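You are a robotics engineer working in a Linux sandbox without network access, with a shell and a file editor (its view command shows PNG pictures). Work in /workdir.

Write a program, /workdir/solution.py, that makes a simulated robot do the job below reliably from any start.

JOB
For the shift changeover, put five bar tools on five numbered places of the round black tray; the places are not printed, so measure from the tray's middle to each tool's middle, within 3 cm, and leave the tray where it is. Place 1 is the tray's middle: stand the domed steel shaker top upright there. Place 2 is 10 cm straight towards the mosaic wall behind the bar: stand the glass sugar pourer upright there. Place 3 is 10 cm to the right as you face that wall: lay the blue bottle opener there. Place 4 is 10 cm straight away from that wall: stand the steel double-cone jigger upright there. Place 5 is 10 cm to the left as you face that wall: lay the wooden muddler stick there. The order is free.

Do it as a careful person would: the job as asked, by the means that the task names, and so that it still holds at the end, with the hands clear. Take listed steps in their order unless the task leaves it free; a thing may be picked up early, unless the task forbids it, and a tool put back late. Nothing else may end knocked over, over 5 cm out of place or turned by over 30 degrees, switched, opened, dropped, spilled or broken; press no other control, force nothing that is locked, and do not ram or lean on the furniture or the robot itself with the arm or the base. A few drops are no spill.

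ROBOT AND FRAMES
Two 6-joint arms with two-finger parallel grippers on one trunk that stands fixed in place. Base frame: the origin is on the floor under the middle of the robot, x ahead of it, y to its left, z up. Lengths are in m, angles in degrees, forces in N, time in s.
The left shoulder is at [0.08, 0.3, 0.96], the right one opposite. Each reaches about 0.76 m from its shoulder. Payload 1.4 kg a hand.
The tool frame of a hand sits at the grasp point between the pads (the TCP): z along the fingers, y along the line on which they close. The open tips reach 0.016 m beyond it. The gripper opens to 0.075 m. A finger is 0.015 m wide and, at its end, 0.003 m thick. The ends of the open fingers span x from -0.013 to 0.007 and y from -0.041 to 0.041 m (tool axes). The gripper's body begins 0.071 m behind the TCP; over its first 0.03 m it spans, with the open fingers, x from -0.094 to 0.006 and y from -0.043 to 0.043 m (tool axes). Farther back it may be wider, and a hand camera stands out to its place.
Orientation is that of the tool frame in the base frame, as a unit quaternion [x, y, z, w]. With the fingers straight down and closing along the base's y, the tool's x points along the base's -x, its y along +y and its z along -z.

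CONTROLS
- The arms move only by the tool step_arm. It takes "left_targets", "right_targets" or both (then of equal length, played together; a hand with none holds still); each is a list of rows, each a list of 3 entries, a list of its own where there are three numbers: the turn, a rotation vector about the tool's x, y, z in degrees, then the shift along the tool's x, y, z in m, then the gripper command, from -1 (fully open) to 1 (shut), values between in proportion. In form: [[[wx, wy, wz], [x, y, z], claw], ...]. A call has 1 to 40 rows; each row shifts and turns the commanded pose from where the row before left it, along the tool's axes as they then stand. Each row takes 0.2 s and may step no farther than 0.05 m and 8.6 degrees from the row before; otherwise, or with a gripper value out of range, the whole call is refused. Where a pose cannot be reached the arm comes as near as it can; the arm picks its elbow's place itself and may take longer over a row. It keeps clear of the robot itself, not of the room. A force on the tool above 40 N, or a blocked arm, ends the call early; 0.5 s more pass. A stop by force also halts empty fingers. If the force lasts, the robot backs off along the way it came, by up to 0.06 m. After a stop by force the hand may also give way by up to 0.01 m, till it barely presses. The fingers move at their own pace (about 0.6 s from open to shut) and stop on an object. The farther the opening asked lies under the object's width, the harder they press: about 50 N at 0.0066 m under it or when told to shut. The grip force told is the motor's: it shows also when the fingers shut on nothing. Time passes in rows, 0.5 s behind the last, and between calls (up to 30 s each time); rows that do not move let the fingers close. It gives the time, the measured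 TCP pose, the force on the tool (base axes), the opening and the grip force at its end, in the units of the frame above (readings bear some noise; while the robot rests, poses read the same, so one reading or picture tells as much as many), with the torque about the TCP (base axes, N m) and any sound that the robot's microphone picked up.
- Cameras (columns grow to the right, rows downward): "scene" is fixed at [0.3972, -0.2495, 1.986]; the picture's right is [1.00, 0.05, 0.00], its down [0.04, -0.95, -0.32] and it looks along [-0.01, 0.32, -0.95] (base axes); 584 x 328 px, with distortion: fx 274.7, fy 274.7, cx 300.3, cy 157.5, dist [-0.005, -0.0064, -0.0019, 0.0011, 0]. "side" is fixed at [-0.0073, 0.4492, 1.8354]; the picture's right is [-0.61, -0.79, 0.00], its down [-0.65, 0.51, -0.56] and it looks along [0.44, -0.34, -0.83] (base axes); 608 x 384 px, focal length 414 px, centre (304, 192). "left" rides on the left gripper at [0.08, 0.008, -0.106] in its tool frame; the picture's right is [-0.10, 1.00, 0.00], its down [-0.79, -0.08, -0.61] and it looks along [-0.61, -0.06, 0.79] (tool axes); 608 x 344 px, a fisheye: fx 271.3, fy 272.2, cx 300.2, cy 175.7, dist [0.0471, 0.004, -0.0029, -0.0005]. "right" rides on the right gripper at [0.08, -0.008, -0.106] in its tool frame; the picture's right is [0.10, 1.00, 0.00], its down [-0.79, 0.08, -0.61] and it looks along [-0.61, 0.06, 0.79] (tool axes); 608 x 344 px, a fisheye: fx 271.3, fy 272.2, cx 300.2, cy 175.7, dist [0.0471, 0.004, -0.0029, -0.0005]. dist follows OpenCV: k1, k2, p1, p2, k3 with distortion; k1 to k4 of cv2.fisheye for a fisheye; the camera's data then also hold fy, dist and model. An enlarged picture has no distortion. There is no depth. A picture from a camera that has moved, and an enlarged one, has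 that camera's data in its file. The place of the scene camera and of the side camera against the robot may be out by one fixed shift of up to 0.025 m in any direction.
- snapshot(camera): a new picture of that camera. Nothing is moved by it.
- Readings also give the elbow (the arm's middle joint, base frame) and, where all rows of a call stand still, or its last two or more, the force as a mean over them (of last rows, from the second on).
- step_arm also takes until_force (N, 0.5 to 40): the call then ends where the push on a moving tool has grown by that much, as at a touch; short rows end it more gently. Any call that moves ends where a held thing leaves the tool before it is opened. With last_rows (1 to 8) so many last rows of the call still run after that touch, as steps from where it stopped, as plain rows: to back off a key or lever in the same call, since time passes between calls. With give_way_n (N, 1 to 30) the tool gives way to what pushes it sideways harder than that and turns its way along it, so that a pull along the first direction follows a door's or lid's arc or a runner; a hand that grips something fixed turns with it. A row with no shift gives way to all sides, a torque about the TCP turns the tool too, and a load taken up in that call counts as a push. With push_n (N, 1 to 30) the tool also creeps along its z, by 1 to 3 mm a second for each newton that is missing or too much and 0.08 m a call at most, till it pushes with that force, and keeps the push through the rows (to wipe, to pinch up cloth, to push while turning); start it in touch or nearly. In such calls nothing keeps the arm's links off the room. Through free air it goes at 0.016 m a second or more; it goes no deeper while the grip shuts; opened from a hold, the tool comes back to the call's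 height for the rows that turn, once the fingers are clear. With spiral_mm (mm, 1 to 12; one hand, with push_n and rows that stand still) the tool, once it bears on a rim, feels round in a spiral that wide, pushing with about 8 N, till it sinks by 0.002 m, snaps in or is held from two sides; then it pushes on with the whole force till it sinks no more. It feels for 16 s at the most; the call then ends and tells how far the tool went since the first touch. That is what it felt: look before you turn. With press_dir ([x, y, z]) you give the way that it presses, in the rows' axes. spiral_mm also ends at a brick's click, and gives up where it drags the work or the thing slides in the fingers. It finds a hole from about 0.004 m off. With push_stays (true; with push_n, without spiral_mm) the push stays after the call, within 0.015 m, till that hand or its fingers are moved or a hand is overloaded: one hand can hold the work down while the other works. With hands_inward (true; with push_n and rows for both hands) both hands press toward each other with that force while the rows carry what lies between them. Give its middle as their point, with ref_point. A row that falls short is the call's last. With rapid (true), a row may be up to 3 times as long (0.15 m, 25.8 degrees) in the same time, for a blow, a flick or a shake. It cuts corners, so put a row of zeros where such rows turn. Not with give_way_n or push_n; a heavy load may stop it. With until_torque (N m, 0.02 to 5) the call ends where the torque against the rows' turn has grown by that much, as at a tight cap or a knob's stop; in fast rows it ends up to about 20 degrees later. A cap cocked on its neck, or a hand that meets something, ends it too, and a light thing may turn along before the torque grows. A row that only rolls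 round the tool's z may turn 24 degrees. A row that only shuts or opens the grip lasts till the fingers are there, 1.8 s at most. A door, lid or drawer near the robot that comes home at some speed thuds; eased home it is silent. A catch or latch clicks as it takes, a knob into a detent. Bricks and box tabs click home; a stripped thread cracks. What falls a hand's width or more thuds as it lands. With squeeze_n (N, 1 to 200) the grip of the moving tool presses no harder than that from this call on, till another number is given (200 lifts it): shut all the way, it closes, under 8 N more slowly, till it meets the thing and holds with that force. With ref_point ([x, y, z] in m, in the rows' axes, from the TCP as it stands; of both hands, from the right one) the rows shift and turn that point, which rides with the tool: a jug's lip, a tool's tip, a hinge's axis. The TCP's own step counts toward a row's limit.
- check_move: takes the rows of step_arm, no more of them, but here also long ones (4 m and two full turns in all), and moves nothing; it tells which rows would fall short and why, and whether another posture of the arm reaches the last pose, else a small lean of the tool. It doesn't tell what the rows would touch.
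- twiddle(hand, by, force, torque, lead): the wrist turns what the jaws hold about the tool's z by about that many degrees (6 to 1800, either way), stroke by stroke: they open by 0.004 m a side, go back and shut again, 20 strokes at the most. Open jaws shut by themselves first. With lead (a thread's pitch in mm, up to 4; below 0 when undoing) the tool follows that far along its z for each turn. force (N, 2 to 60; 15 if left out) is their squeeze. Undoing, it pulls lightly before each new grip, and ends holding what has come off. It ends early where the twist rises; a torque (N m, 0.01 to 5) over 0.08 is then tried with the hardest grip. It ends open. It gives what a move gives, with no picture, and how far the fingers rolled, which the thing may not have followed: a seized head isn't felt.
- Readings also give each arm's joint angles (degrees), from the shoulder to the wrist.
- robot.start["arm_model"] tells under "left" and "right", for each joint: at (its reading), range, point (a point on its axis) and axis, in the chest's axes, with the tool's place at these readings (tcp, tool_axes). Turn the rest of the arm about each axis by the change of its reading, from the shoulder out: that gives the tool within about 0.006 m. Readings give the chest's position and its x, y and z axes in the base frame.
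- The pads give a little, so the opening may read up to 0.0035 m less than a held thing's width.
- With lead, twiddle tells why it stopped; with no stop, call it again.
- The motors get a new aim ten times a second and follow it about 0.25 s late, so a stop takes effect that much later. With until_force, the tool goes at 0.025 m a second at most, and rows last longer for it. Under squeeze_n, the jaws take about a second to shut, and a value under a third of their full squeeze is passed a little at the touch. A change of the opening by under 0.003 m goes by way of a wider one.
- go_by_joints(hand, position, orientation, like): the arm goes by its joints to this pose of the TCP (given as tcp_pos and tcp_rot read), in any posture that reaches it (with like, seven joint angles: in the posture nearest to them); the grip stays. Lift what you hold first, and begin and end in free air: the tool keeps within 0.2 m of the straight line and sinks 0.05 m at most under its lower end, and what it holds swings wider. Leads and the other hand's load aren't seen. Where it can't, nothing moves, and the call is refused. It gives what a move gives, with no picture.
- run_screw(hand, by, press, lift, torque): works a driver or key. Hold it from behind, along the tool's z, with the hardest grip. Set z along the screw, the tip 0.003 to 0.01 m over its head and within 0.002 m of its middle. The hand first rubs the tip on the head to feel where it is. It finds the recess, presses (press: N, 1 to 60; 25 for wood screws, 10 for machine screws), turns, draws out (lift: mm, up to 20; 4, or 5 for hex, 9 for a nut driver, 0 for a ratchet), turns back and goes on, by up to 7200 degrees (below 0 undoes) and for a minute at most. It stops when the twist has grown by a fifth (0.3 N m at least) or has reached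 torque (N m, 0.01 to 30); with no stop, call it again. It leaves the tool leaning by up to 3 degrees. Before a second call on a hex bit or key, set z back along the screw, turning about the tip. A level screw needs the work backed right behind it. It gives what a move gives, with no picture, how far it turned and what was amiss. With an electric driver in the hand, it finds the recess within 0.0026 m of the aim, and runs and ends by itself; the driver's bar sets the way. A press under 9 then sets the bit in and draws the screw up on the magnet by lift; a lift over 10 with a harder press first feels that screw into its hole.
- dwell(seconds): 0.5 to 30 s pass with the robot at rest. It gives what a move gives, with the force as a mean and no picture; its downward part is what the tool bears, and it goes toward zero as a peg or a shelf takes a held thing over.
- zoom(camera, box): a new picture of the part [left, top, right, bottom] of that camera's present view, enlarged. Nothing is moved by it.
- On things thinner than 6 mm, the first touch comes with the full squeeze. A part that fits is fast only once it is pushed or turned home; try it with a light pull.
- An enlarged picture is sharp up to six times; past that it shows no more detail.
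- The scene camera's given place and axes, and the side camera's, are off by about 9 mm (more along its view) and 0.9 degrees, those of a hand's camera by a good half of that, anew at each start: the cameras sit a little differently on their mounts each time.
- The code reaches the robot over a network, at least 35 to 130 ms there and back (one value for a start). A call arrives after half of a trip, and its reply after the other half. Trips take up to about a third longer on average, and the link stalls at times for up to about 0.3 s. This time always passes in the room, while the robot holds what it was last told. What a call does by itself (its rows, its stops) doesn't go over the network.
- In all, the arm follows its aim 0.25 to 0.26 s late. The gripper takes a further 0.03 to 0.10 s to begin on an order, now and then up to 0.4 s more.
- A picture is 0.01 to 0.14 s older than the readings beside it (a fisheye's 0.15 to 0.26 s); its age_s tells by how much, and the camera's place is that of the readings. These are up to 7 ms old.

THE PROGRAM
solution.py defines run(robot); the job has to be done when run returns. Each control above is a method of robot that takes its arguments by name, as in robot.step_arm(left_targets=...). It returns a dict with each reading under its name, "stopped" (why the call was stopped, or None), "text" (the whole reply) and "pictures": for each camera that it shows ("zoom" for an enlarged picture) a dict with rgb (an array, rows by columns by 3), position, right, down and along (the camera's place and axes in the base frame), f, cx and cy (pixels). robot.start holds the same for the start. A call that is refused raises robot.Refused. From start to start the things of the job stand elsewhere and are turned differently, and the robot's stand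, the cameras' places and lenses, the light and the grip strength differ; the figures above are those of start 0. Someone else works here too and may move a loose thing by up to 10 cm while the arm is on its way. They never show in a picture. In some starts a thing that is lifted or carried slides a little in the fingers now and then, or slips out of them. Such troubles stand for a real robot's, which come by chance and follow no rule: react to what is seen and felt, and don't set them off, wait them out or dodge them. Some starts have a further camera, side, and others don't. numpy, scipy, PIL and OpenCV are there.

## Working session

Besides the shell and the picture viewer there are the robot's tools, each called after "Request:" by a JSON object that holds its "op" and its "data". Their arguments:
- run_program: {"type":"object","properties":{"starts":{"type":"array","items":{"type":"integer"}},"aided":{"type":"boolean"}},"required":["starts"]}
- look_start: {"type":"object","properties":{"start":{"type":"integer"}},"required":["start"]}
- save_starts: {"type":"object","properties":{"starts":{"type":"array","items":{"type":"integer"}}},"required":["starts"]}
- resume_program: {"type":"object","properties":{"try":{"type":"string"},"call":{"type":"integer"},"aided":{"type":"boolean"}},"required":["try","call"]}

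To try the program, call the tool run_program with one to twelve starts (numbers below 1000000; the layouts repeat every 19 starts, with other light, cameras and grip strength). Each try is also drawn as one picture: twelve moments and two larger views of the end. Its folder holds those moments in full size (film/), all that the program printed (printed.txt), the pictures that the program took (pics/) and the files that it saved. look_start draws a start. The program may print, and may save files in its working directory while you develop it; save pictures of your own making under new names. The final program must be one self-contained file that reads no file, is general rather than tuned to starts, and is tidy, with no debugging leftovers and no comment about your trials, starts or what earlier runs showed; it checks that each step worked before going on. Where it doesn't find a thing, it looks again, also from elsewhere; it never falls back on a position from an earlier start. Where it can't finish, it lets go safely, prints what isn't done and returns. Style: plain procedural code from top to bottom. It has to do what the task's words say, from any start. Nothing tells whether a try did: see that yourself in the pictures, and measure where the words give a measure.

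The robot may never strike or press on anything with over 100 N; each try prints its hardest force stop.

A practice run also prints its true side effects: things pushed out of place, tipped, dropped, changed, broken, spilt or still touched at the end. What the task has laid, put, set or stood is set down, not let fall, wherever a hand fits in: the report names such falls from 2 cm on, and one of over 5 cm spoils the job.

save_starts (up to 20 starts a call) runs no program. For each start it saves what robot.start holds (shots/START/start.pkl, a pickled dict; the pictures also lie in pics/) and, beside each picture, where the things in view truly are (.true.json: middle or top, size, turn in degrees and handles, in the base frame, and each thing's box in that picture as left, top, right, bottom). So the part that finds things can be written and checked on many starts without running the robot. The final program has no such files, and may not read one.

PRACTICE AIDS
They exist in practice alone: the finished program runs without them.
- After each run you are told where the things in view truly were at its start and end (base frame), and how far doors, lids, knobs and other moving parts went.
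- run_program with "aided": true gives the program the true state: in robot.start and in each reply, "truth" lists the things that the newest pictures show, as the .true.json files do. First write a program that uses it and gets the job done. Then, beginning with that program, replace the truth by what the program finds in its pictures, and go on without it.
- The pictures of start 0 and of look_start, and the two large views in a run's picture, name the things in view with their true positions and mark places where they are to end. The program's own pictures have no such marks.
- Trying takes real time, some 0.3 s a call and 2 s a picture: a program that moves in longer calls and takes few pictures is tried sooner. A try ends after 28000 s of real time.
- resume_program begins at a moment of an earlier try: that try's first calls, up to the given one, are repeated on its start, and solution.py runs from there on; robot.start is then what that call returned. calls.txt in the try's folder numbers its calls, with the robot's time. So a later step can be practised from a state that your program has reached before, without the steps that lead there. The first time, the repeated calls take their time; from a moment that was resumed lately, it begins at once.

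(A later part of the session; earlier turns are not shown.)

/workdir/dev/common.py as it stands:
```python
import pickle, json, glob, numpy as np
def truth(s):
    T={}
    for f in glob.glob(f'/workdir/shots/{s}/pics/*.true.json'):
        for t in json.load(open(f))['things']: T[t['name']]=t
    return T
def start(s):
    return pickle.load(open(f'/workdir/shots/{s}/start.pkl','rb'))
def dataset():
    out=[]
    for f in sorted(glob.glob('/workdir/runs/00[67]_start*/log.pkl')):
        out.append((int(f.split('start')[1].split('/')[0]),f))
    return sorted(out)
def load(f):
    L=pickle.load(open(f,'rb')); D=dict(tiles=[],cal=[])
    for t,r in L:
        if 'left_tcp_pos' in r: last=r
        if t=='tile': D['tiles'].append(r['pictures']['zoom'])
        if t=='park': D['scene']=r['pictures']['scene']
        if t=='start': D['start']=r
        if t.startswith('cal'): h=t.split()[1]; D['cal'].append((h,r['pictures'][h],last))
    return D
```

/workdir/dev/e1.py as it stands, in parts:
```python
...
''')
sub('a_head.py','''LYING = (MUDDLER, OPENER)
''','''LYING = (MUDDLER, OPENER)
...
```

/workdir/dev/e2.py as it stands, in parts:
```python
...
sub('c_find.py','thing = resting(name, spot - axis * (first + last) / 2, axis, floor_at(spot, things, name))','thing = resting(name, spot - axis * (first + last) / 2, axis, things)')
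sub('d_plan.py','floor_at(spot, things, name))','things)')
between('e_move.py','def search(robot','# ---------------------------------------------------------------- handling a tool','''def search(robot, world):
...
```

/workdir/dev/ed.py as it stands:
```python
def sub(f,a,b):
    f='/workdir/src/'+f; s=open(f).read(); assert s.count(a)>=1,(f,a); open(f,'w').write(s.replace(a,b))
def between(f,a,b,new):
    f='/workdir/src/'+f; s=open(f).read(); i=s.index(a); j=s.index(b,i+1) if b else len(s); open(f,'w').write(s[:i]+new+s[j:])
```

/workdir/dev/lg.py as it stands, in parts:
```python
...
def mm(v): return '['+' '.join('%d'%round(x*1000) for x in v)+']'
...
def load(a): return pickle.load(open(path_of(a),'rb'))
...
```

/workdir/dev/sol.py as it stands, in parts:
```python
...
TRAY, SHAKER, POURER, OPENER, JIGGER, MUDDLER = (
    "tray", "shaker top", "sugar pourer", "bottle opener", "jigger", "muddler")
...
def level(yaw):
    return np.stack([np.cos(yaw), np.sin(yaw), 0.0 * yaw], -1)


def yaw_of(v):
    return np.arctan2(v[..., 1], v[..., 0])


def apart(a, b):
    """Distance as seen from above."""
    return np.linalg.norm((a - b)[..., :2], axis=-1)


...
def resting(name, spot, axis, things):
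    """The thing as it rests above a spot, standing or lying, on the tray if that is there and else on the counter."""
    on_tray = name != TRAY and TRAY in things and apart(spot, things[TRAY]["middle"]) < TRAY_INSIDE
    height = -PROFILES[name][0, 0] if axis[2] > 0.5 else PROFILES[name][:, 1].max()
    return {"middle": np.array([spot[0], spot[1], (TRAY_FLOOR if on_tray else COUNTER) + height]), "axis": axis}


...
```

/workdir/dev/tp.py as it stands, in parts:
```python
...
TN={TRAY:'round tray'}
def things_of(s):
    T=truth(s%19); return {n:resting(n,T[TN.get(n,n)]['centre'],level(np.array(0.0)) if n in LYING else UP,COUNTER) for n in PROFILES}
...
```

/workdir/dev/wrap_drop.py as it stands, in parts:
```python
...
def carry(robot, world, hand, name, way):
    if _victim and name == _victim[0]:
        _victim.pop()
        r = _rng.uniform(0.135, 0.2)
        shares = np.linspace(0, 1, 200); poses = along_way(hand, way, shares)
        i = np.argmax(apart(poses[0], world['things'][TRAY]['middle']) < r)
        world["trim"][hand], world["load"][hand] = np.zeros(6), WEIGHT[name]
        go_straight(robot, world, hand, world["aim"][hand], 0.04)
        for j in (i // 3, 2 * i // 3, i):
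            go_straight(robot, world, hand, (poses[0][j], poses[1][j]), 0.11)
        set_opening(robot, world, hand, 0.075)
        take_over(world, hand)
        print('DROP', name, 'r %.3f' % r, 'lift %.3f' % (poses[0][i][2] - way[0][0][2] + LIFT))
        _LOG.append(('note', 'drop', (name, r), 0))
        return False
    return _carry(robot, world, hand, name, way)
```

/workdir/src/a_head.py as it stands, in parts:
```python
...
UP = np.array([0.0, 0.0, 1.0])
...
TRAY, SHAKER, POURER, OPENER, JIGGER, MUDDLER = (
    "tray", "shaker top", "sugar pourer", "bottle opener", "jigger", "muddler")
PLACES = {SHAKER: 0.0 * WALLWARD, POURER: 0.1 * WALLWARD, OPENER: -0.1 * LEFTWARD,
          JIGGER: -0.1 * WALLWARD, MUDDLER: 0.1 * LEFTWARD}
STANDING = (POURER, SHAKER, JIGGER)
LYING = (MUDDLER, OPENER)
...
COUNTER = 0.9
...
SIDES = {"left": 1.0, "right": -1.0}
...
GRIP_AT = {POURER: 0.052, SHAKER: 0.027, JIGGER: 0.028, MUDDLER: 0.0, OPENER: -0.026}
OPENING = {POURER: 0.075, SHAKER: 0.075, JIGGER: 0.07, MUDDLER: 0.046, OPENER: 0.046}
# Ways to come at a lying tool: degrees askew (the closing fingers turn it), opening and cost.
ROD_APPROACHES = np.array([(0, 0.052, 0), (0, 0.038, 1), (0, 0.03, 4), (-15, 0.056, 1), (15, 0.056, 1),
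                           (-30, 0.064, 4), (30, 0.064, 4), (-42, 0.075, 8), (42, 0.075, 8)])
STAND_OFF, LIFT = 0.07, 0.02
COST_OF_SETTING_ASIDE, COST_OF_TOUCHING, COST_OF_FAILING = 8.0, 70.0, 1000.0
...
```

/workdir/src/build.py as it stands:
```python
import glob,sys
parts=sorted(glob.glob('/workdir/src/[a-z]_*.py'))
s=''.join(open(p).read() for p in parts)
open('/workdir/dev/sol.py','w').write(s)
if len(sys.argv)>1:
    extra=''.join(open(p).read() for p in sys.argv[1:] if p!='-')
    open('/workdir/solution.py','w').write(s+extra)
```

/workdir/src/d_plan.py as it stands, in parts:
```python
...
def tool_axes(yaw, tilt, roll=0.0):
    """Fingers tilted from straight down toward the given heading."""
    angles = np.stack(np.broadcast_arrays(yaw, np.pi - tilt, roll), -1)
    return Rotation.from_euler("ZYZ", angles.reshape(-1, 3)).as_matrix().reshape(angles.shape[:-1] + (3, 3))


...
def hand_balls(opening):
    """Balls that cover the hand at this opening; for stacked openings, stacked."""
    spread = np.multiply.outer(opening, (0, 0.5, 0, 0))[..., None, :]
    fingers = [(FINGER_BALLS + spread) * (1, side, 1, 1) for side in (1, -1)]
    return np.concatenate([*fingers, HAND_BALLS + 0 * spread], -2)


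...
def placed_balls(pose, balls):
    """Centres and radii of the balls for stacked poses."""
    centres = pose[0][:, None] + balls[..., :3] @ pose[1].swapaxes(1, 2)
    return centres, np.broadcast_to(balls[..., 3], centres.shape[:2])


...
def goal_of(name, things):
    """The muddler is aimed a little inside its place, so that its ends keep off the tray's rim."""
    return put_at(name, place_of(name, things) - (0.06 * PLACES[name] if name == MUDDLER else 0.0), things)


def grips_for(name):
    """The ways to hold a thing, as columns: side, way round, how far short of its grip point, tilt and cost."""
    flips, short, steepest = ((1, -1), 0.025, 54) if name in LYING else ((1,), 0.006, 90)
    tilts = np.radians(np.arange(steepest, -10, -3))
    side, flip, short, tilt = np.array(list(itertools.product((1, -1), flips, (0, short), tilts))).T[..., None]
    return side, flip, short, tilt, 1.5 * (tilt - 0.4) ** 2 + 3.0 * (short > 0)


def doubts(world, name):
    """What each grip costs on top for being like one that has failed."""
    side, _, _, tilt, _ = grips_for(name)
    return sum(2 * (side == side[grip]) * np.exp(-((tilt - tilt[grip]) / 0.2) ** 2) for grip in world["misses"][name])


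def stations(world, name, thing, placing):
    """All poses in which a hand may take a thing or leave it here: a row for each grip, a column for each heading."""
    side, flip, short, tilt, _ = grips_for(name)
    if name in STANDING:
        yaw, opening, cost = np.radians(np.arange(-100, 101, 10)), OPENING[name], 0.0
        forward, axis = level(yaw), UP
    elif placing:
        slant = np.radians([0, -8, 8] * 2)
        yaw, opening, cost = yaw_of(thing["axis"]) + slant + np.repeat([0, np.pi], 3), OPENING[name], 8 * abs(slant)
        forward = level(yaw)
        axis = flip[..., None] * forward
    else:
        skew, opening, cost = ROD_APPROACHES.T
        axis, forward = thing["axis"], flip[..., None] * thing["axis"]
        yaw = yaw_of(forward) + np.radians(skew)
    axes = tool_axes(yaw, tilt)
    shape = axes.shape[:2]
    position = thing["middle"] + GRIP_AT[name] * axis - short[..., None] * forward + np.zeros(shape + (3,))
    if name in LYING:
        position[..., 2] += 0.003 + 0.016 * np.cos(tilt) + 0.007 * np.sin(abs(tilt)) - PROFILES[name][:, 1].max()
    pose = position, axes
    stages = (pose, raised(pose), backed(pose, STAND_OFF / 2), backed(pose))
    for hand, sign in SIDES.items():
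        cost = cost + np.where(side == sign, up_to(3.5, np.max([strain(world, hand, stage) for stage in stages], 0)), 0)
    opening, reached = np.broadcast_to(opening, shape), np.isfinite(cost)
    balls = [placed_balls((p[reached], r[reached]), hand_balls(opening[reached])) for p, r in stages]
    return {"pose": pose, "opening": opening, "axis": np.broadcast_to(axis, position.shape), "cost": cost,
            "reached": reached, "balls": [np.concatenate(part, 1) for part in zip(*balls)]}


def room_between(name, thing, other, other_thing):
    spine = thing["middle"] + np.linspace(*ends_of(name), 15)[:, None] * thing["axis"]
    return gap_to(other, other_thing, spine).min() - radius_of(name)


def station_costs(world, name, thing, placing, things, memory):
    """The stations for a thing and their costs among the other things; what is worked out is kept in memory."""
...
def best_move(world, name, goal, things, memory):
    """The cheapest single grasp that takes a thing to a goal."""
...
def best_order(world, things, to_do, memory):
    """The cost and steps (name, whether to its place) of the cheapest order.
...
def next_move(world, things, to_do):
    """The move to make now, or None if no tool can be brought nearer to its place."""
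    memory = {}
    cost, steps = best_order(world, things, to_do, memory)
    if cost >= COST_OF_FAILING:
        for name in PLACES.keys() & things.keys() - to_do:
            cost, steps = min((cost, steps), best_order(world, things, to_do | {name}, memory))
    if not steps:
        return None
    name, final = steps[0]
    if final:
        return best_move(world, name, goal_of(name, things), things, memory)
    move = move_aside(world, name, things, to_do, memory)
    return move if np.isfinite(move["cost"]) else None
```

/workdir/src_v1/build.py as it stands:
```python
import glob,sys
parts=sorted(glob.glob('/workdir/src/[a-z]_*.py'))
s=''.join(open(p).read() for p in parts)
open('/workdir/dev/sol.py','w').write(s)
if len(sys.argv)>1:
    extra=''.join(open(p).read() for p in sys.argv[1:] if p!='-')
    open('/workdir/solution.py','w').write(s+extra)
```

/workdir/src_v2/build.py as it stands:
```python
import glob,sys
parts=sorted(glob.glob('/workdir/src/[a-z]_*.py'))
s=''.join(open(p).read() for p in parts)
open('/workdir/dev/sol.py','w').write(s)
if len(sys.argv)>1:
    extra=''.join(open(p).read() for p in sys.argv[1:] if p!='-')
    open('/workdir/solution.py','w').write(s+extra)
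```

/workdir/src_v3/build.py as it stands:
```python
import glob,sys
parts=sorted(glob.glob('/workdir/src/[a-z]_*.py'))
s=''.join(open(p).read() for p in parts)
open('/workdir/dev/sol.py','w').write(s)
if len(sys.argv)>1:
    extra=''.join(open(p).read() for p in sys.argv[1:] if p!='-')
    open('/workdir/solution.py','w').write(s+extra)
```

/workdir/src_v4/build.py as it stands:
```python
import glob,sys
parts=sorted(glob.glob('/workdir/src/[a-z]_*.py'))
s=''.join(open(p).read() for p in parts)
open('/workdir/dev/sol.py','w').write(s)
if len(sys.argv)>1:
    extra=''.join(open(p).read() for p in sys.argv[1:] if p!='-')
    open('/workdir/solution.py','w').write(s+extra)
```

View /workdir/runs/023_start77/film.png

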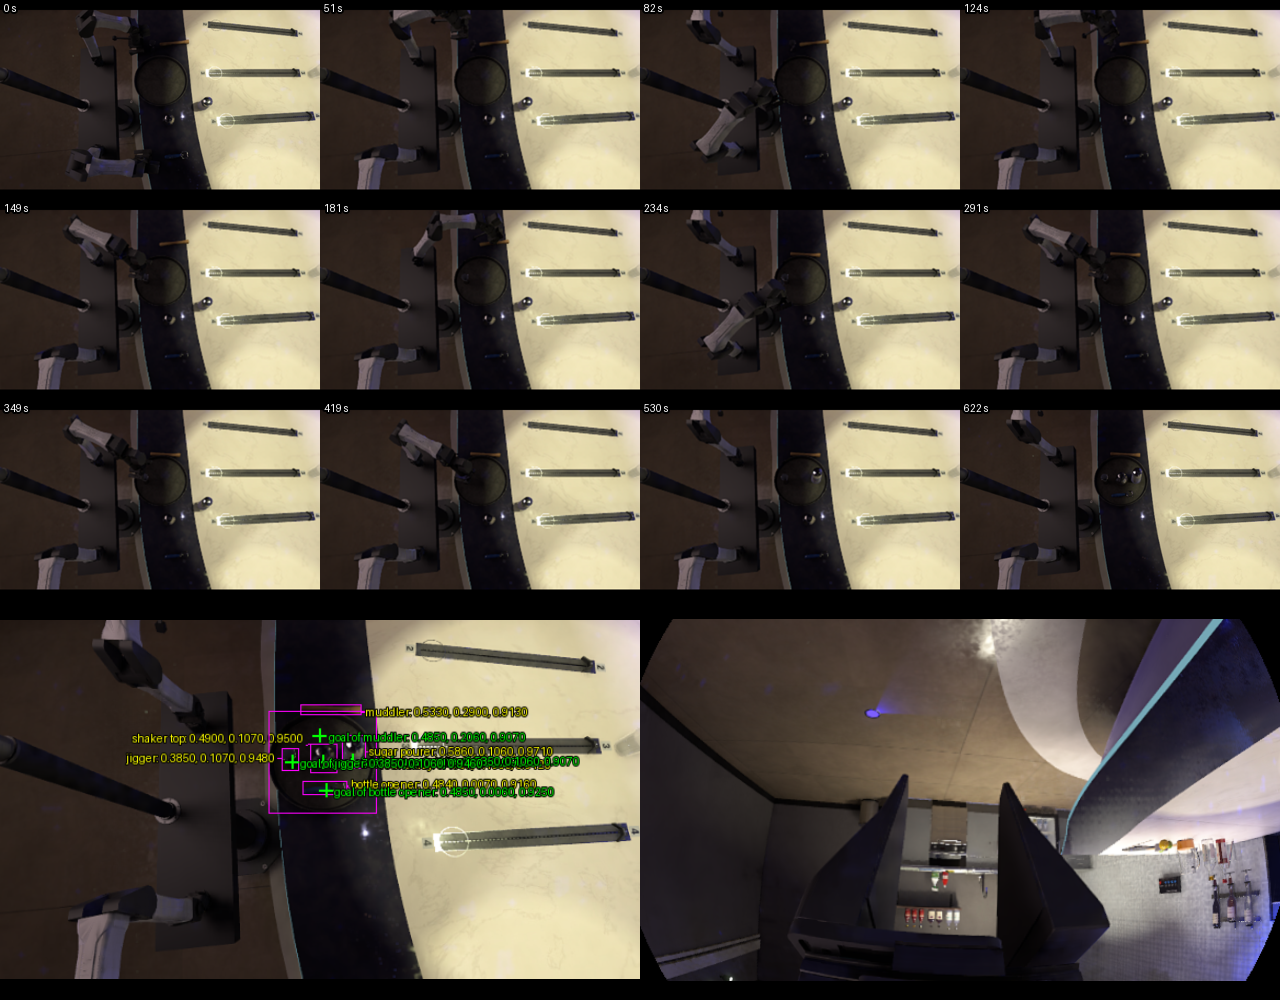

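```bash
cd /workdir/dev; python lg.py 023_start77 | grep -E "MOVE|SURVEY" | cut -c1-200; python lg.py 023_start83 | grep -E "MOVE|SURVEY" | cut -c1-200; cat tp.py | head -40
```

```text
38 SURVEY tray [490 104] mudd [611 368] bott [529 -375] suga [736 -91] shak [506 -159] jigg [460 339] 7s
38 MOVE jigger left tilt 27 cost 0.1 [460 339 972] [390 104 976] 3s
61 SURVEY tray [490 104] mudd [611 368] bott [529 -375] suga [736 -91] shak [506 -159] jigg [392 107] 5s
61 MOVE muddler left tilt 33 cost 0.5 [611 368 920] [490 198 924] 1s
109 SURVEY tray [490 104] bott [529 -375] suga [736 -91] shak [506 -159] jigg [392 107] mudd [538 286] 9s
109 MOVE jigger left tilt 27 cost 0.1 [392 107 976] [390 104 976] 1s
132 SURVEY tray [490 104] mudd [538 286] bott [529 -375] suga [736 -91] shak [506 -159] jigg [390 107] 3s
132 MOVE jigger left tilt 27 cost 0.1 [390 107 976] [390 104 976] 1s
155 SURVEY tray [490 104] mudd [538 286] bott [529 -375] suga [736 -91] shak [506 -159] jigg [391 107] 2s
155 MOVE jigger left tilt 27 cost 0.1 [391 107 976] [390 104 976] 1s
178 SURVEY tray [490 104] mudd [538 286] bott [529 -375] suga [736 -91] shak [506 -159] jigg [391 106] 3s
178 MOVE jigger left tilt 27 cost 0.1 [391 106 976] [390 104 976] 2s
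201 SURVEY tray [490 104] mudd [538 286] bott [529 -375] suga [736 -91] shak [506 -159] jigg [391 106] 3s
201 MOVE jigger left tilt 27 cost 0.1 [391 106 976] [390 104 976] 1s
224 SURVEY tray [490 104] mudd [538 286] bott [529 -375] suga [736 -91] shak [506 -159] jigg [391 105] 3s
224 MOVE jigger left tilt 27 cost 0.1 [391 105 976] [390 104 976] 2s
247 SURVEY tray [490 104] mudd [538 286] bott [529 -375] suga [736 -91] shak [506 -159] jigg [389 106] 3s
247 MOVE sugar pourer right tilt 81 cost 1.9 [736 -91 1020] [590 104 1024] 1s
270 SURVEY tray [490 104] mudd [538 286] bott [529 -375] suga [590 103] shak [506 -159] jigg [389 106] 3s
270 MOVE shaker top right tilt 45 cost 0.8 [506 -159 973] [490 104 978] 1s
293 SURVEY tray [490 104] mudd [538 286] bott [529 -375] suga [590 103] shak [494 105] jigg [389 106] 4s
293 MOVE bottle opener right tilt 30 cost 1.2 [503 -375 920] [464 4 924] 1s
316 SURVEY tray [490 104] mudd [538 286] bott [487 5] suga [590 103] shak [494 105] jigg [389 106] 4s
38 SURVEY tray [613 70] mudd [529 383] bott [476 -413] suga [642 -188] shak [427 -196] jigg [486 442] 6s
38 MOVE jigger left tilt 36 cost 0.2 [486 442 972] [513 70 976] 3s
61 SURVEY tray [613 70] mudd [529 383] bott [476 -414] suga [642 -188] shak [427 -196] jigg [518 71] 4s
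61 MOVE muddler left tilt 36 cost 0.7 [529 383 920] [613 164 924] 1s
84 SURVEY tray [613 70] mudd [607 163] bott [476 -414] suga [642 -188] shak [427 -196] jigg [518 71] 4s
84 MOVE sugar pourer right tilt 87 cost 5.3 [642 -188 1020] [713 70 1024] 1s
107 SURVEY tray [613 70] mudd [607 163] bott [476 -414] suga [717 73] shak [427 -196] jigg [518 72] 2s
107 MOVE shaker top left tilt 48 cost 1.7 [427 -196 973] [613 70 978] 0s
130 SURVEY tray [613 70] mudd [607 163] bott [476 -414] suga [716 73] shak [613 68] jigg [518 71] 2s
130 MOVE bottle opener right tilt 39 cost 2.9 [450 -414 920] [587 -30 924] 0s
178 SURVEY tray [613 70] mudd [607 163] suga [717 73] shak [613 68] jigg [518 71] bott [594 -125] 10s
from sol import *
from common import *
import time,sys
TN={TRAY:'round tray'}
def things_of(s):
    T=truth(s%19); return {n:resting(n,T[TN.get(n,n)]['centre'],level(np.array(0.0)) if n in LYING else UP,COUNTER) for n in PROFILES}
def desc(m,things):
    R,R2=m['pick'][1],m['place'][1]
    return '%s %s t%d y%d>%d c%.1f'%(m['name'][:4],m['hand'][0],*np.degrees([np.arccos(-R[2,2]),yaw_of(R[:,1])-np.pi/2,yaw_of(R2[:,1])-np.pi/2]).round(),m['cost'])+('' if apart(m['goal']['middle'],place_of(m['name'],things))<.008 else ' ASIDE%s'%(m['goal']['middle']-things[TRAY]['middle'])[:2].round(2))
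def simulate(world,things):
    out=[]
    for k in range(12):
        to_do=frozenset(n for n in PLACES if apart(things[n]['middle'],place_of(n,things))>.015)
        if not to_do: return True,out
        m=next_move(world,things,to_do)
        if m is None: break
        out.append(desc(m,things)); things={**things,m['name']:m['goal']}
    return False,out+['FAIL %s'%set(to_do)]
if __name__=='__main__':
  for s in range(int(sys.argv[1]),19,2):
    world=dict(fixes={h:np.zeros(6) for h in SIDES},random=np.random.default_rng(0),misses={n:[] for n in PLACES}); t0=time.time()
    print(s,' | '.join(simulate(world,things_of(s))[1]),'%.0fs'%(time.time()-t0),flush=True)
```

```bash
cd /workdir/dev; cat > sp.py <<'EOF'
"""slip events"""
from lg import *
NM={'round tray':TRAY}
for f in sorted(glob.glob('/workdir/runs/0[123]*/log.pkl')):
    run=f.split('/')[3]
    if run<'017': continue
    L=load(run); n=0; T={}; pend=None; mv=0; t0=0
    for e in L:
        if e[0]=='note' and e[1]=='next_move' and e[2][0]: M=e[2][0]; mv+=1; frm=np.array(T[M['name']]['centre']) if M['name'] in T else None
        if e[0]=='call':
            n+=1
            for t in e[3].get('truth') or []:
                nm=NM.get(t['name'],t['name'])
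                if pend and nm==M['name'] and e[1]=='zoom':
                    c=np.array(t['centre']); tr=np.array(T[TRAY]['centre'])
                    print(run,'move',mv,nm,pend['s'],'of',pend['rows'],'dt %.1f'%pend['dt'],'moved',mm(c-frm),'r %d -> %d'%(1000*apart(frm,tr),1000*apart(c,tr)),'tilt',t['tilt']); pend=None
                T[nm]=t
            if e[3].get('stopped') and 'left the tool' in e[3]['stopped']:
                pend=dict(s=e[3]['stopped'][11:18],rows=len([v for k,v in e[2].items() if 'targets' in k][0]),dt=e[3]['t']-t0)
            if 't' in e[3]: t0=e[3]['t']
EOF
python sp.py
```

```text
017_start2 move 1 bottle opener row 13  of 29 dt 3.1 moved [-25 77 -1] r 538 -> 459 tilt 18
018_start15 move 3 sugar pourer row 10  of 24 dt 2.5 moved [1 -4 0] r 266 -> 270 tilt 0
019_start41 move 2 muddler row 9 ( of 13 dt 2.3 moved [-20 -27 0] r 231 -> 201 tilt 36
020_start58 move 2 muddler row 16  of 16 dt 4.1 moved [-111 -200 1] r 289 -> 64 tilt 162
020_start61 move 4 shaker top row 10  of 24 dt 2.4 moved [6 20 0] r 333 -> 312 tilt 0
022_start72 move 1 sugar pourer row 9 ( of 22 dt 2.4 moved [-3 4 0] r 266 -> 263 tilt 0
022_start74 move 1 muddler row 10  of 13 dt 2.6 moved [4 -40 0] r 245 -> 205 tilt 18
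023_start76 move 4 shaker top row 10  of 25 dt 2.6 moved [7 25 0] r 385 -> 359 tilt 0
023_start85 move 3 sugar pourer row 7 ( of 7 dt 2.6 moved [12 40 0] r 308 -> 273 tilt 0
```

```bash
cd /workdir/dev; python - <<'EOF'
from ed import *
between('a_head.py','# Ways to come at a lying tool','STAND_OFF, LIFT','''# How far short of that point it may be gripped instead, at some cost.
GRIP_SHORT = {POURER: [0.006], SHAKER: [0.006], JIGGER: [0.006], MUDDLER: [0.025, 0.075, -0.075], OPENER: [0.025, -0.035]}
# Ways to come at a lying tool, which the closing fingers then turn or shift: degrees askew, how far aside, opening, cost.
ROD_APPROACHES = np.array([(0, 0, 0.052, 0), (0, 0, 0.038, 1), (0, 0, 0.03, 4)]
                          + [(side * askew, side * aside, opening, cost) for side in (1, -1) for askew, aside, opening, cost in
                             [(15, 0, 0.056, 1), (30, 0, 0.064, 4), (42, 0, 0.075, 8), (0, 0.012, 0.046, 8), (0, 0.017, 0.046, 25)]])
''')
between('d_plan.py','def grips_for(','def doubts(','''def grips_for(name):
    """The ways to hold a thing, as columns: side, way round, how far short of its grip point, tilt and cost."""
    flips, steepest = ((1, -1), 54) if name in LYING else ((1,), 90)
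    tilts = np.radians(np.arange(steepest, -10, -3))
    side, flip, short, tilt = np.array(list(itertools.product((1, -1), flips, (0, *GRIP_SHORT[name]), tilts))).T[..., None]
    return side, flip, short, tilt, 1.5 * (tilt - 0.4) ** 2 + 3.0 * (short != 0) + 1000 * short ** 2


''')
sub('d_plan.py','''    if name in STANDING:
        yaw, opening, cost = np.radians(np.arange(-100, 101, 10)), OPENING[name], 0.0
        forward, axis = level(yaw), UP
    elif placing:
        slant = np.radians([0, -8, 8] * 2)
        yaw, opening, cost = yaw_of(thing["axis"]) + slant + np.repeat([0, np.pi], 3), OPENING[name], 8 * abs(slant)
        forward = level(yaw)
        axis = flip[..., None] * forward
    else:
        skew, opening, cost = ROD_APPROACHES.T
        axis, forward = thing["axis"], flip[..., None] * thing["axis"]
        yaw = yaw_of(forward) + np.radians(skew)
    axes = tool_axes(yaw, tilt)
    shape = axes.shape[:2]
    position = thing["middle"] + GRIP_AT[name] * axis - short[..., None] * forward + np.zeros(shape + (3,))
''','''    aside, opening = np.zeros(1), OPENING[name]
    if name in STANDING:
        yaw, cost = np.radians(np.arange(-100, 101, 10)), 0.0
        forward, axis = level(yaw), UP
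    elif placing:
        slant = np.radians([0, -8, 8] * 2)
        yaw, cost = yaw_of(thing["axis"]) + slant + np.repeat([0, np.pi], 3), 8 * abs(slant)
        forward = level(yaw)
        axis = flip[..., None] * forward
    else:
        askew, aside, opening, cost = ROD_APPROACHES.T
        axis, forward = thing["axis"], flip[..., None] * thing["axis"]
        yaw = yaw_of(forward) + np.radians(askew)
    axes = tool_axes(yaw, tilt)
    shape = axes.shape[:2]
    position = thing["middle"] + GRIP_AT[name] * axis - short[..., None] * forward + aside[:, None] * axes[..., 1]
''')
sub('d_plan.py','''    if cost >= COST_OF_FAILING:
        for name in PLACES.keys() & things.keys() - to_do:
            cost, steps = min((cost, steps), best_order(world, things, to_do | {name}, memory))
''','''    if cost >= COST_OF_FAILING:
        for name in sorted(PLACES.keys() & things.keys() - to_do):
            cost_with, steps_with = best_order(world, things, to_do | {name}, memory)
            if cost_with < cost - COST_OF_FAILING / 2:
                cost, steps = cost_with, steps_with
''')
sub('../dev/tp.py',"T[TN.get(n,n)]['centre'],level(np.array(0.0)) if n in LYING else UP,COUNTER)","np.array(T[TN.get(n,n)]['centre']),level(np.array(0.0)) if n in LYING else UP,{})")
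EOF
cd ../src; python build.py; cd ../dev; cat > rim.py <<'EOF'
from tp import *
rng=np.random.default_rng(1)
for name in LYING:
  for r0 in (.18,.185,.19,.195,.2):
    out=[]
    for k in range(14):
        things=things_of(int(rng.integers(19))); world=dict(fixes={h:np.zeros(6) for h in SIDES},random=np.random.default_rng(0),misses={n:[] for n in PLACES})
        if k%2: things.update({n:goal_of(n,things) for n in PLACES})
        a=np.radians((90 if name==MUDDLER else -90)+rng.uniform(-30,30)); ax=level(np.array(a+np.pi/2))*rng.choice([1,-1]); t=rng.uniform(-.06,.06)
        things[name]=resting(name,things[TRAY]['middle']+r0*level(np.array(a))+t*ax,ax,things)
        for n in PLACES:
            if n!=name and room_between(name,things[name],n,things[n])<0: things[n]=goal_of(n,things)
        m=best_move(world,name,goal_of(name,things),things,{}); tb,c=station_costs(world,name,things[name],False,things,{})
        out.append('%.0f/%.0f'%(m['cost'],c.min()))
    print(name,r0,' '.join(out))
EOF
time python rim.py; (python tp.py 0 > o0 &) ; python tp.py 1 > o1; sleep 3; cat o0 o1 | cut -c1-230
```

```text
muddler 0.18 16/9 14/11 12/12 14/11 13/13 14/12 13/12 16/7 12/11 16/7 16/12 18/15 12/12 17/9
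muddler 0.185 21/17 19/15 16/12 19/15 15/8 15/13 22/14 19/10 16/8 15/13 15/14 16/7 17/11 19/9
muddler 0.19 38/35 30/18 19/12 27/14 30/15 22/13 17/8 21/9 16/8 17/8 18/10 27/14 17/9 36/18
muddler 0.195 16/8 19/10 14/7 20/9 11/5 20/8 15/8 14/6 17/8 29/19 22/13 16/6 20/11 12/5
muddler 0.2 12/6 20/9 9/7 16/7 11/6 15/7 18/14 18/8 10/7 18/9 16/8 17/8 16/8 16/7
bottle opener 0.18 23/20 14/12 12/11 19/12 29/23 40/20 17/15 53/13 46/38 inf/inf 16/10 18/15 13/12 31/22
bottle opener 0.185 15/11 12/8 18/15 14/6 15/8 27/23 18/15 38/32 13/8 12/8 inf/51 74/18 40/33 20/15
bottle opener 0.19 inf/inf 15/7 32/31 33/31 37/30 32/31 25/16 38/32 14/7 9/5 31/30 10/5 33/31 33/32
bottle opener 0.195 32/30 38/20 21/16 29/17 12/8 16/8 15/11 12/6 26/18 42/35 19/14 37/25 22/17 19/12
bottle opener 0.2 15/9 17/10 12/8 16/6 13/9 15/7 13/6 38/32 82/39 16/11 13/9 5/4 14/11 25/9
0 mudd l t33 y0>0 c0.5 | shak r t45 y10>40 c0.4 | jigg l t36 y30>-40 c0.2 | suga r t66 y10>40 c1.1 | bott r t30 y0>0 c1.2 6s
2 mudd l t33 y0>0 c0.5 | shak r t48 y20>50 c0.5 | bott r t33 y0>0 c1.4 | jigg l t51 y20>-30 c0.6 | suga r t69 y10>40 c1.2 5s
4 bott r t36 y0>0 c9.8 ASIDE[-0.09 -0.25] | mudd l t30 y0>0 c0.6 | suga l t78 y-30>0 c1.8 | shak l t39 y-40>0 c0.3 | bott l t27 y0>0 c1.2 | jigg l t51 y40>0 c0.6 14s
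6 mudd l t27 y0>0 c10.0 | suga r t72 y10>30 c1.4 | shak r t48 y10>30 c0.5 | bott r t33 y0>0 c1.3 | jigg l t36 y20>-30 c0.2 4s
8 mudd l t33 y0>0 c0.6 | shak r t54 y20>30 c0.7 | suga r t78 y10>40 c2.3 | bott r t36 y0>0 c1.5 | jigg l t39 y10>-30 c0.3 4s
10 mudd l t39 y0>-8 c3.9 | suga r t63 y-10>20 c1.0 | shak r t39 y-10>20 c0.3 | bott r t30 y0>0 c1.2 | jigg l t48 y0>-40 c0.5 4s
12 suga r t78 y10>30 c1.8 | mudd l t33 y0>0 c0.5 | shak r t54 y10>30 c0.7 | bott r t36 y0>0 c1.4 | jigg l t54 y20>-30 c0.7 4s
14 mudd l t36 y0>0 c1.3 | shak r t51 y20>40 c0.6 | bott r t36 y0>0 c1.4 | jigg l t36 y20>-30 c0.2 | suga r t72 y10>40 c1.5 5s
1 jigg l t27 y10>-30 c0.1 | mudd l t33 y0>0 c0.6 | suga r t81 y0>40 c2.0 | shak r t45 y20>30 c0.8 | bott r t30 y0>0 c1.3 5s
3 mudd l t27 y0>0 c1.8 | suga r t69 y20>30 c1.3 | shak r t48 y20>30 c0.5 | bott r t33 y0>0 c1.3 | jigg l t30 y20>-30 c0.1 5s
5 mudd l t33 y0>0 c0.6 | suga r t84 y0>40 c2.5 | shak l t48 y-40>-20 c0.4 | bott r t39 y0>0 c2.0 | jigg l t45 y30>-20 c0.4 5s
7 jigg l t36 y20>-30 c0.2 | mudd l t36 y0>0 c0.8 | suga r t87 y30>30 c6.5 | shak l t48 y-50>-30 c1.5 | bott r t39 y0>0 c3.1 4s
9 mudd l t39 y0>0 c1.9 | shak r t54 y10>40 c0.7 | suga r t75 y20>40 c1.5 | bott r t39 y0>0 c1.7 | jigg l t60 y20>-30 c0.9 5s
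11 mudd l t36 y0>0 c1.8 | shak r t60 y10>30 c1.6 | suga r t87 y10>40 c11.7 | bott r t48 y0>0 c9.6 | jigg l t63 y20>-30 c1.2 3s
13 shak r t57 y10>40 c1.5 | suga r t84 y10>40 c5.8 | bott r t39 y0>0 c2.2 | jigg l t54 y10>-20 c0.7 | mudd l t39 y0>0 c4.2 5s
15 mudd l t33 y0>0 c3.2 | suga l t69 y-50>-20 c1.3 | shak l t51 y-50>-20 c0.6 | bott r t39 y0>0 c1.7 | jigg l t36 y30>-30 c0.2 5s
17 mudd l t30 y0>0 c0.5 | suga r t69 y10>40 c1.3 | shak l t42 y-50>-20 c0.3 | bott r t33 y0>0 c1.4 | jigg l t36 y30>-30 c0.2 5s
real	0m41.271s
user	0m40.771s
sys	0m0.676s
```

```bash
cd /workdir/dev; python - <<'EOF'
from ed import *
sub('d_plan.py','''    balls = [placed_balls((p[reached], r[reached]), hand_balls(opening[reached])) for p, r in stages]
''','''    balls = [placed_balls((p[reached], r[reached]), hand_balls(share * opening[reached]))
             for (p, r), share in zip(stages + (pose, pose), (1, 1, 1, 1, 0.72, 0.45))]
''')
sub('../dev/tp.py',"return '%s %s t%d y%d>%d c%.1f'%(m['name'][:4],m['hand'][0],","return '%s %s s%d o%d t%d y%d>%d c%.1f'%(m['name'][:4],m['hand'][0],1000*grips_for(m['name'])[2][m['grip'],0],1000*m['opening'],")
EOF
cd ../src; python build.py; cd ../dev; time python rim.py; (python tp.py 0 > o0 &) ; python tp.py 1 > o1; sleep 3; cat o0 o1 | cut -c1-250
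```

```text
muddler 0.18 16/9 44/34 51/43 46/37 26/17 48/35 20/13 16/7 47/36 16/7 77/74 31/19 60/48 18/9
muddler 0.185 26/17 88/68 20/12 27/15 15/8 31/21 22/14 19/10 16/8 33/23 28/20 16/7 19/11 22/9
muddler 0.19 55/47 30/18 19/12 27/14 30/15 22/13 17/8 21/9 16/8 17/8 18/10 27/14 17/9 39/18
muddler 0.195 16/8 19/10 14/7 20/9 11/5 20/8 15/8 14/6 17/8 29/19 22/13 16/6 20/11 12/5
muddler 0.2 12/6 20/9 9/7 16/7 11/6 15/7 18/14 18/8 10/7 18/9 16/8 17/8 16/8 16/7
bottle opener 0.18 inf/inf 81/77 70/69 inf/inf 29/23 inf/20 27/22 inf/inf inf/inf inf/inf 16/10 40/20 76/74 31/22
bottle opener 0.185 15/11 12/8 62/58 14/6 15/8 41/33 36/32 38/32 13/8 12/8 inf/51 80/69 40/33 49/36
bottle opener 0.19 inf/inf 15/7 40/36 43/37 45/40 40/36 25/16 87/50 14/7 9/5 51/39 10/5 53/47 44/35
bottle opener 0.195 32/30 38/20 21/16 29/17 12/8 16/8 15/11 12/6 26/18 42/35 19/14 37/25 22/17 19/12
bottle opener 0.2 15/9 17/10 12/8 16/6 13/9 15/7 13/6 38/32 82/39 16/11 13/9 5/4 14/11 25/9
0 mudd l s0 o52 t33 y0>0 c0.5 | shak r s0 o75 t45 y10>40 c0.4 | jigg l s0 o70 t36 y30>-40 c0.2 | suga r s0 o75 t66 y10>40 c1.1 | bott r s0 o52 t30 y0>0 c1.2 8s
2 mudd l s0 o52 t33 y0>0 c0.5 | shak r s0 o75 t48 y20>50 c0.5 | bott r s0 o52 t33 y0>0 c1.4 | jigg l s0 o70 t51 y20>-30 c0.6 | suga r s0 o75 t69 y10>40 c1.2 8s
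4 bott r s25 o52 t36 y0>0 c9.8 ASIDE[-0.09 -0.25] | mudd l s0 o52 t30 y0>0 c0.6 | suga l s0 o75 t78 y-30>0 c1.8 | shak l s0 o75 t39 y-40>0 c0.3 | bott l s0 o52 t27 y0>0 c1.2 | jigg l s0 o70 t51 y40>0 c0.6 21s
6 mudd l s0 o30 t27 y0>0 c10.0 | suga r s0 o75 t72 y10>30 c1.4 | shak r s0 o75 t48 y10>30 c0.5 | bott r s0 o52 t33 y0>0 c1.3 | jigg l s0 o70 t36 y20>-30 c0.2 8s
8 mudd l s0 o52 t33 y0>0 c0.6 | shak r s0 o75 t54 y20>30 c0.7 | suga r s0 o75 t78 y10>40 c2.3 | bott r s0 o52 t36 y0>0 c1.5 | jigg l s0 o70 t39 y10>-30 c0.3 7s
10 mudd l s0 o52 t39 y0>-8 c3.9 | suga r s0 o75 t63 y-10>20 c1.0 | shak r s0 o75 t39 y-10>20 c0.3 | bott r s0 o52 t30 y0>0 c1.2 | jigg l s0 o70 t48 y0>-40 c0.5 8s
12 suga r s0 o75 t78 y10>30 c1.8 | mudd l s0 o52 t33 y0>0 c0.5 | shak r s0 o75 t54 y10>30 c0.7 | bott r s0 o52 t36 y0>0 c1.4 | jigg l s0 o70 t54 y20>-30 c0.7 8s
1 jigg l s0 o70 t27 y10>-30 c0.1 | mudd l s0 o52 t33 y0>0 c0.6 | suga r s0 o75 t81 y0>40 c2.0 | shak r s0 o75 t45 y20>30 c0.8 | bott r s0 o52 t30 y0>0 c1.3 8s
3 mudd l s0 o38 t27 y0>0 c1.8 | suga r s0 o75 t69 y20>30 c1.3 | shak r s0 o75 t48 y20>30 c0.5 | bott r s0 o52 t33 y0>0 c1.3 | jigg l s0 o70 t30 y20>-30 c0.1 8s
5 mudd l s0 o52 t33 y0>0 c0.6 | suga r s0 o75 t84 y0>40 c2.5 | shak l s0 o75 t48 y-40>-20 c0.4 | bott r s0 o52 t39 y0>0 c2.0 | jigg l s0 o70 t45 y30>-20 c0.4 8s
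7 jigg l s0 o70 t36 y20>-30 c0.2 | mudd l s0 o52 t36 y0>0 c0.8 | suga r s0 o75 t87 y30>30 c6.5 | shak l s0 o75 t48 y-50>-30 c1.5 | bott r s0 o52 t39 y0>0 c3.1 7s
9 mudd l s0 o52 t39 y0>0 c1.9 | shak r s0 o75 t54 y10>40 c0.7 | suga r s0 o75 t75 y20>40 c1.5 | bott r s0 o52 t39 y0>0 c1.7 | jigg l s0 o70 t60 y20>-30 c0.9 7s
11 mudd l s0 o52 t36 y0>0 c1.8 | shak r s0 o75 t60 y10>30 c1.6 | suga r s6 o75 t87 y10>40 c11.7 | bott r s25 o52 t48 y0>0 c9.6 | jigg l s0 o70 t63 y20>-30 c1.2 5s
13 shak r s0 o75 t57 y10>40 c1.5 | suga r s0 o75 t84 y10>40 c5.8 | bott r s0 o52 t39 y0>0 c2.2 | jigg l s0 o70 t54 y10>-20 c0.7 | mudd l s0 o52 t39 y0>0 c4.2 6s
15 mudd l s0 o38 t33 y0>0 c3.2 | suga l s0 o75 t69 y-50>-20 c1.3 | shak l s0 o75 t51 y-50>-20 c0.6 | bott r s0 o52 t39 y0>0 c1.7 | jigg l s0 o70 t36 y30>-30 c0.2 8s
17 mudd l s0 o52 t30 y0>0 c0.5 | suga r s0 o75 t69 y10>40 c1.3 | shak l s0 o75 t42 y-50>-20 c0.3 | bott r s0 o52 t33 y0>0 c1.4 | jigg l s0 o70 t36 y30>-30 c0.2 8s
real	0m46.801s
user	0m45.985s
sys	0m0.977s
```

```bash
cd /workdir/dev; sed -i 's/^_victim = .*/_victim = [[MUDDLER, MUDDLER, OPENER][_rng.integers(3)]]/; s/r = _rng.uniform(0.135, 0.2)/r = _rng.uniform(0.165, 0.195)/' wrap_drop.py; cd ../src; python build.py ../dev/wrap_drop.py
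```

```text
(no output)
```

Request:
{"op": "run_program", "data": {"starts": [77,83,87,88,89,90,91,92,93,94], "aided": true}}

```text
start 77: the program ran to its end; ended at 427 s after 201 calls; force stops 0; side effects: none; picture: runs/024_start77/film.png
truly, at the start (base frame, m): shaker top middle [0.505, -0.155, 0.946], turned -44.0 degrees; round tray middle [0.485, 0.106, 0.912], turned -90.0 degrees; sugar pourer middle [0.734, -0.088, 0.967], turned -174.0 degrees; bottle opener middle [0.529, -0.372, 0.912], turned 0.0 degrees; jigger middle [0.454, 0.34, 0.944], turned 107.0 degrees; muddler middle [0.604, 0.37, 0.914], turned 0.0 degrees
truly, at the end (base frame, m): shaker top middle [0.489, 0.108, 0.95], turned -34.0 degrees; round tray middle [0.485, 0.106, 0.912], turned -90.0 degrees; sugar pourer middle [0.589, 0.106, 0.971], turned -134.0 degrees; bottle opener middle [0.484, 0.008, 0.916], turned 2.0 degrees; jigger middle [0.387, 0.109, 0.948], turned 68.0 degrees; muddler middle [0.482, 0.202, 0.917], turned 0.0 degrees
DROP muddler r 0.195 lift 0.052

start 83: the program ran to its end; ended at 518 s after 237 calls; force stops 0; side effects: none; picture: runs/024_start83/film.png
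truly, at the start (base frame, m): shaker top middle [0.425, -0.195, 0.946], turned 168.0 degrees; round tray middle [0.61, 0.071, 0.912], turned -90.0 degrees; sugar pourer middle [0.641, -0.188, 0.967], turned 122.0 degrees; bottle opener middle [0.476, -0.412, 0.912], turned 0.0 degrees; jigger middle [0.482, 0.442, 0.944], turned 74.0 degrees; muddler middle [0.526, 0.384, 0.914], turned 0.0 degrees
truly, at the end (base frame, m): shaker top middle [0.618, 0.074, 0.95], turned -175.0 degrees; round tray middle [0.61, 0.071, 0.912], turned -90.0 degrees; sugar pourer middle [0.717, 0.073, 0.971], turned 125.0 degrees; bottle opener middle [0.604, -0.029, 0.916], turned 2.0 degrees; jigger middle [0.516, 0.072, 0.948], turned 24.0 degrees; muddler middle [0.618, 0.163, 0.916], turned 1.0 degrees
DROP muddler r 0.171 lift 0.056

start 87: the program ran to its end; ended at 445 s after 202 calls; force stops 0; side effects: none; picture: runs/024_start87/film.png
truly, at the start (base frame, m): shaker top middle [0.62, -0.224, 0.946], turned -67.0 degrees; round tray middle [0.623, 0.049, 0.912], turned -90.0 degrees; sugar pourer middle [0.803, -0.208, 0.967], turned -176.0 degrees; bottle opener middle [0.742, -0.368, 0.912], turned 0.0 degrees; jigger middle [0.704, 0.514, 0.944], turned 105.0 degrees; muddler middle [0.635, 0.341, 0.914], turned 0.0 degrees
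truly, at the end (base frame, m): shaker top middle [0.629, 0.048, 0.95], turned -47.0 degrees; round tray middle [0.623, 0.049, 0.912], turned -90.0 degrees; sugar pourer middle [0.729, 0.046, 0.971], turned -147.0 degrees; bottle opener middle [0.621, -0.051, 0.916], turned 1.0 degrees; jigger middle [0.528, 0.052, 0.948], turned 55.0 degrees; muddler middle [0.629, 0.142, 0.918], turned 9.0 degrees
DROP muddler r 0.194 lift 0.053

start 88: the program ran to its end; ended at 437 s after 201 calls; force stops 0; side effects: none; picture: runs/024_start88/film.png
truly, at the start (base frame, m): shaker top middle [0.501, -0.206, 0.946], turned 82.0 degrees; round tray middle [0.559, 0.081, 0.912], turned -90.0 degrees; sugar pourer middle [0.666, -0.278, 0.967], turned 109.0 degrees; bottle opener middle [0.546, -0.358, 0.912], turned 0.0 degrees; jigger middle [0.647, 0.526, 0.944], turned 12.0 degrees; muddler middle [0.494, 0.394, 0.914], turned 0.0 degrees
truly, at the end (base frame, m): shaker top middle [0.567, 0.082, 0.95], turned 113.0 degrees; round tray middle [0.559, 0.081, 0.912], turned -90.0 degrees; sugar pourer middle [0.662, 0.073, 0.971], turned 134.0 degrees; bottle opener middle [0.565, -0.013, 0.916], turned 0.0 degrees; jigger middle [0.461, 0.083, 0.948], turned -38.0 degrees; muddler middle [0.56, 0.174, 0.918], turned 0.0 degrees
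DROP bottle opener r 0.189 lift 0.064

start 89: the program ran to its end; ended at 513 s after 222 calls; force stops 0; side effects: none; picture: runs/024_start89/film.png
truly, at the start (base frame, m): shaker top middle [0.52, -0.182, 0.946], turned -13.0 degrees; round tray middle [0.572, 0.115, 0.912], turned -90.0 degrees; sugar pourer middle [0.664, -0.169, 0.967], turned 114.0 degrees; bottle opener middle [0.637, -0.271, 0.912], turned 0.0 degrees; jigger middle [0.667, 0.443, 0.944], turned 152.0 degrees; muddler middle [0.651, 0.372, 0.914], turned 0.0 degrees
truly, at the end (base frame, m): shaker top middle [0.58, 0.114, 0.95], turned 7.0 degrees; round tray middle [0.572, 0.115, 0.912], turned -90.0 degrees; sugar pourer middle [0.676, 0.113, 0.971], turned 134.0 degrees; bottle opener middle [0.578, 0.028, 0.916], turned 4.0 degrees; jigger middle [0.472, 0.121, 0.948], turned 122.0 degrees; muddler middle [0.57, 0.21, 0.918], turned 0.0 degrees
DROP bottle opener r 0.172 lift 0.064

start 90: the program ran to its end; ended at 419 s after 185 calls; force stops 0; side effects: none; picture: runs/024_start90/film.png
truly, at the start (base frame, m): shaker top middle [0.519, -0.158, 0.946], turned 6.0 degrees; round tray middle [0.52, 0.099, 0.912], turned -90.0 degrees; sugar pourer middle [0.674, -0.17, 0.967], turned -56.0 degrees; bottle opener middle [0.612, -0.313, 0.912], turned 0.0 degrees; jigger middle [0.541, 0.52, 0.944], turned 177.0 degrees; muddler middle [0.646, 0.352, 0.914], turned 0.0 degrees
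truly, at the end (base frame, m): shaker top middle [0.526, 0.098, 0.95], turned 26.0 degrees; round tray middle [0.52, 0.099, 0.912], turned -90.0 degrees; sugar pourer middle [0.629, 0.098, 0.971], turned -26.0 degrees; bottle opener middle [0.52, -0.002, 0.916], turned 1.0 degrees; jigger middle [0.425, 0.096, 0.948], turned 127.0 degrees; muddler middle [0.519, 0.192, 0.916], turned 0.0 degrees
DROP muddler r 0.175 lift 0.052

start 91: the program ran to its end; ended at 596 s after 288 calls; force stops 0; side effects: none; picture: runs/024_start91/film.png
truly, at the start (base frame, m): shaker top middle [0.416, -0.194, 0.946], turned 82.0 degrees; round tray middle [0.581, 0.088, 0.912], turned -90.0 degrees; sugar pourer middle [0.528, -0.173, 0.967], turned -127.0 degrees; bottle opener middle [0.56, -0.409, 0.912], turned 0.0 degrees; jigger middle [0.489, 0.549, 0.944], turned 97.0 degrees; muddler middle [0.577, 0.31, 0.914], turned 0.0 degrees
truly, at the end (base frame, m): shaker top middle [0.585, 0.087, 0.95], turned 105.0 degrees; round tray middle [0.581, 0.088, 0.912], turned -90.0 degrees; sugar pourer middle [0.68, 0.086, 0.971], turned -97.0 degrees; bottle opener middle [0.578, -0.015, 0.915], turned -1.0 degrees; jigger middle [0.485, 0.091, 0.948], turned 39.0 degrees; muddler middle [0.584, 0.183, 0.917], turned -1.0 degrees
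DROP muddler r 0.181 lift 0.052

start 92: the program ran to its end; ended at 434 s after 204 calls; force stops 0; side effects: none; picture: runs/024_start92/film.png
truly, at the start (base frame, m): shaker top middle [0.559, -0.339, 0.946], turned -15.0 degrees; round tray middle [0.526, -0.063, 0.912], turned -90.0 degrees; sugar pourer middle [0.68, -0.385, 0.967], turned 120.0 degrees; bottle opener middle [0.51, -0.506, 0.912], turned 0.0 degrees; jigger middle [0.571, 0.346, 0.944], turned -105.0 degrees; muddler middle [0.645, 0.178, 0.914], turned 0.0 degrees
truly, at the end (base frame, m): shaker top middle [0.532, -0.063, 0.95], turned 25.0 degrees; round tray middle [0.526, -0.063, 0.912], turned -90.0 degrees; sugar pourer middle [0.629, -0.068, 0.971], turned 160.0 degrees; bottle opener middle [0.527, -0.162, 0.916], turned 3.0 degrees; jigger middle [0.435, -0.064, 0.948], turned -165.0 degrees; muddler middle [0.537, 0.031, 0.918], turned -8.0 degrees
DROP muddler r 0.194 lift 0.052

start 93: the program ran to its end; ended at 552 s after 262 calls; force stops 0; side effects: none; picture: runs/024_start93/film.png
truly, at the start (base frame, m): shaker top middle [0.42, -0.11, 0.946], turned -90.0 degrees; round tray middle [0.483, 0.123, 0.912], turned -90.0 degrees; sugar pourer middle [0.677, -0.182, 0.967], turned -35.0 degrees; bottle opener middle [0.545, -0.186, 0.912], turned 0.0 degrees; jigger middle [0.501, 0.59, 0.944], turned 116.0 degrees; muddler middle [0.478, 0.368, 0.914], turned 0.0 degrees
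truly, at the end (base frame, m): shaker top middle [0.491, 0.119, 0.95], turned -123.0 degrees; round tray middle [0.483, 0.123, 0.912], turned -90.0 degrees; sugar pourer middle [0.585, 0.118, 0.971], turned -5.0 degrees; bottle opener middle [0.49, 0.022, 0.915], turned -1.0 degrees; jigger middle [0.385, 0.122, 0.948], turned 71.0 degrees; muddler middle [0.486, 0.217, 0.918], turned 1.0 degrees
DROP muddler r 0.181 lift 0.051

start 94: the program ran to its end; ended at 501 s after 232 calls; force stops 0; side effects: none; picture: runs/024_start94/film.png
truly, at the start (base frame, m): shaker top middle [0.474, -0.104, 0.946], turned 10.0 degrees; round tray middle [0.419, 0.144, 0.912], turned -90.0 degrees; sugar pourer middle [0.694, -0.036, 0.967], turned 76.0 degrees; bottle opener middle [0.563, -0.277, 0.912], turned 0.0 degrees; jigger middle [0.601, 0.516, 0.944], turned 94.0 degrees; muddler middle [0.616, 0.405, 0.914], turned 0.0 degrees
truly, at the end (base frame, m): shaker top middle [0.423, 0.145, 0.95], turned 29.0 degrees; round tray middle [0.419, 0.144, 0.912], turned -90.0 degrees; sugar pourer middle [0.528, 0.141, 0.971], turned 76.0 degrees; bottle opener middle [0.425, 0.044, 0.916], turned 2.0 degrees; jigger middle [0.32, 0.147, 0.948], turned 43.0 degrees; muddler middle [0.426, 0.239, 0.917], turned 0.0 degrees
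DROP muddler r 0.176 lift 0.055
```

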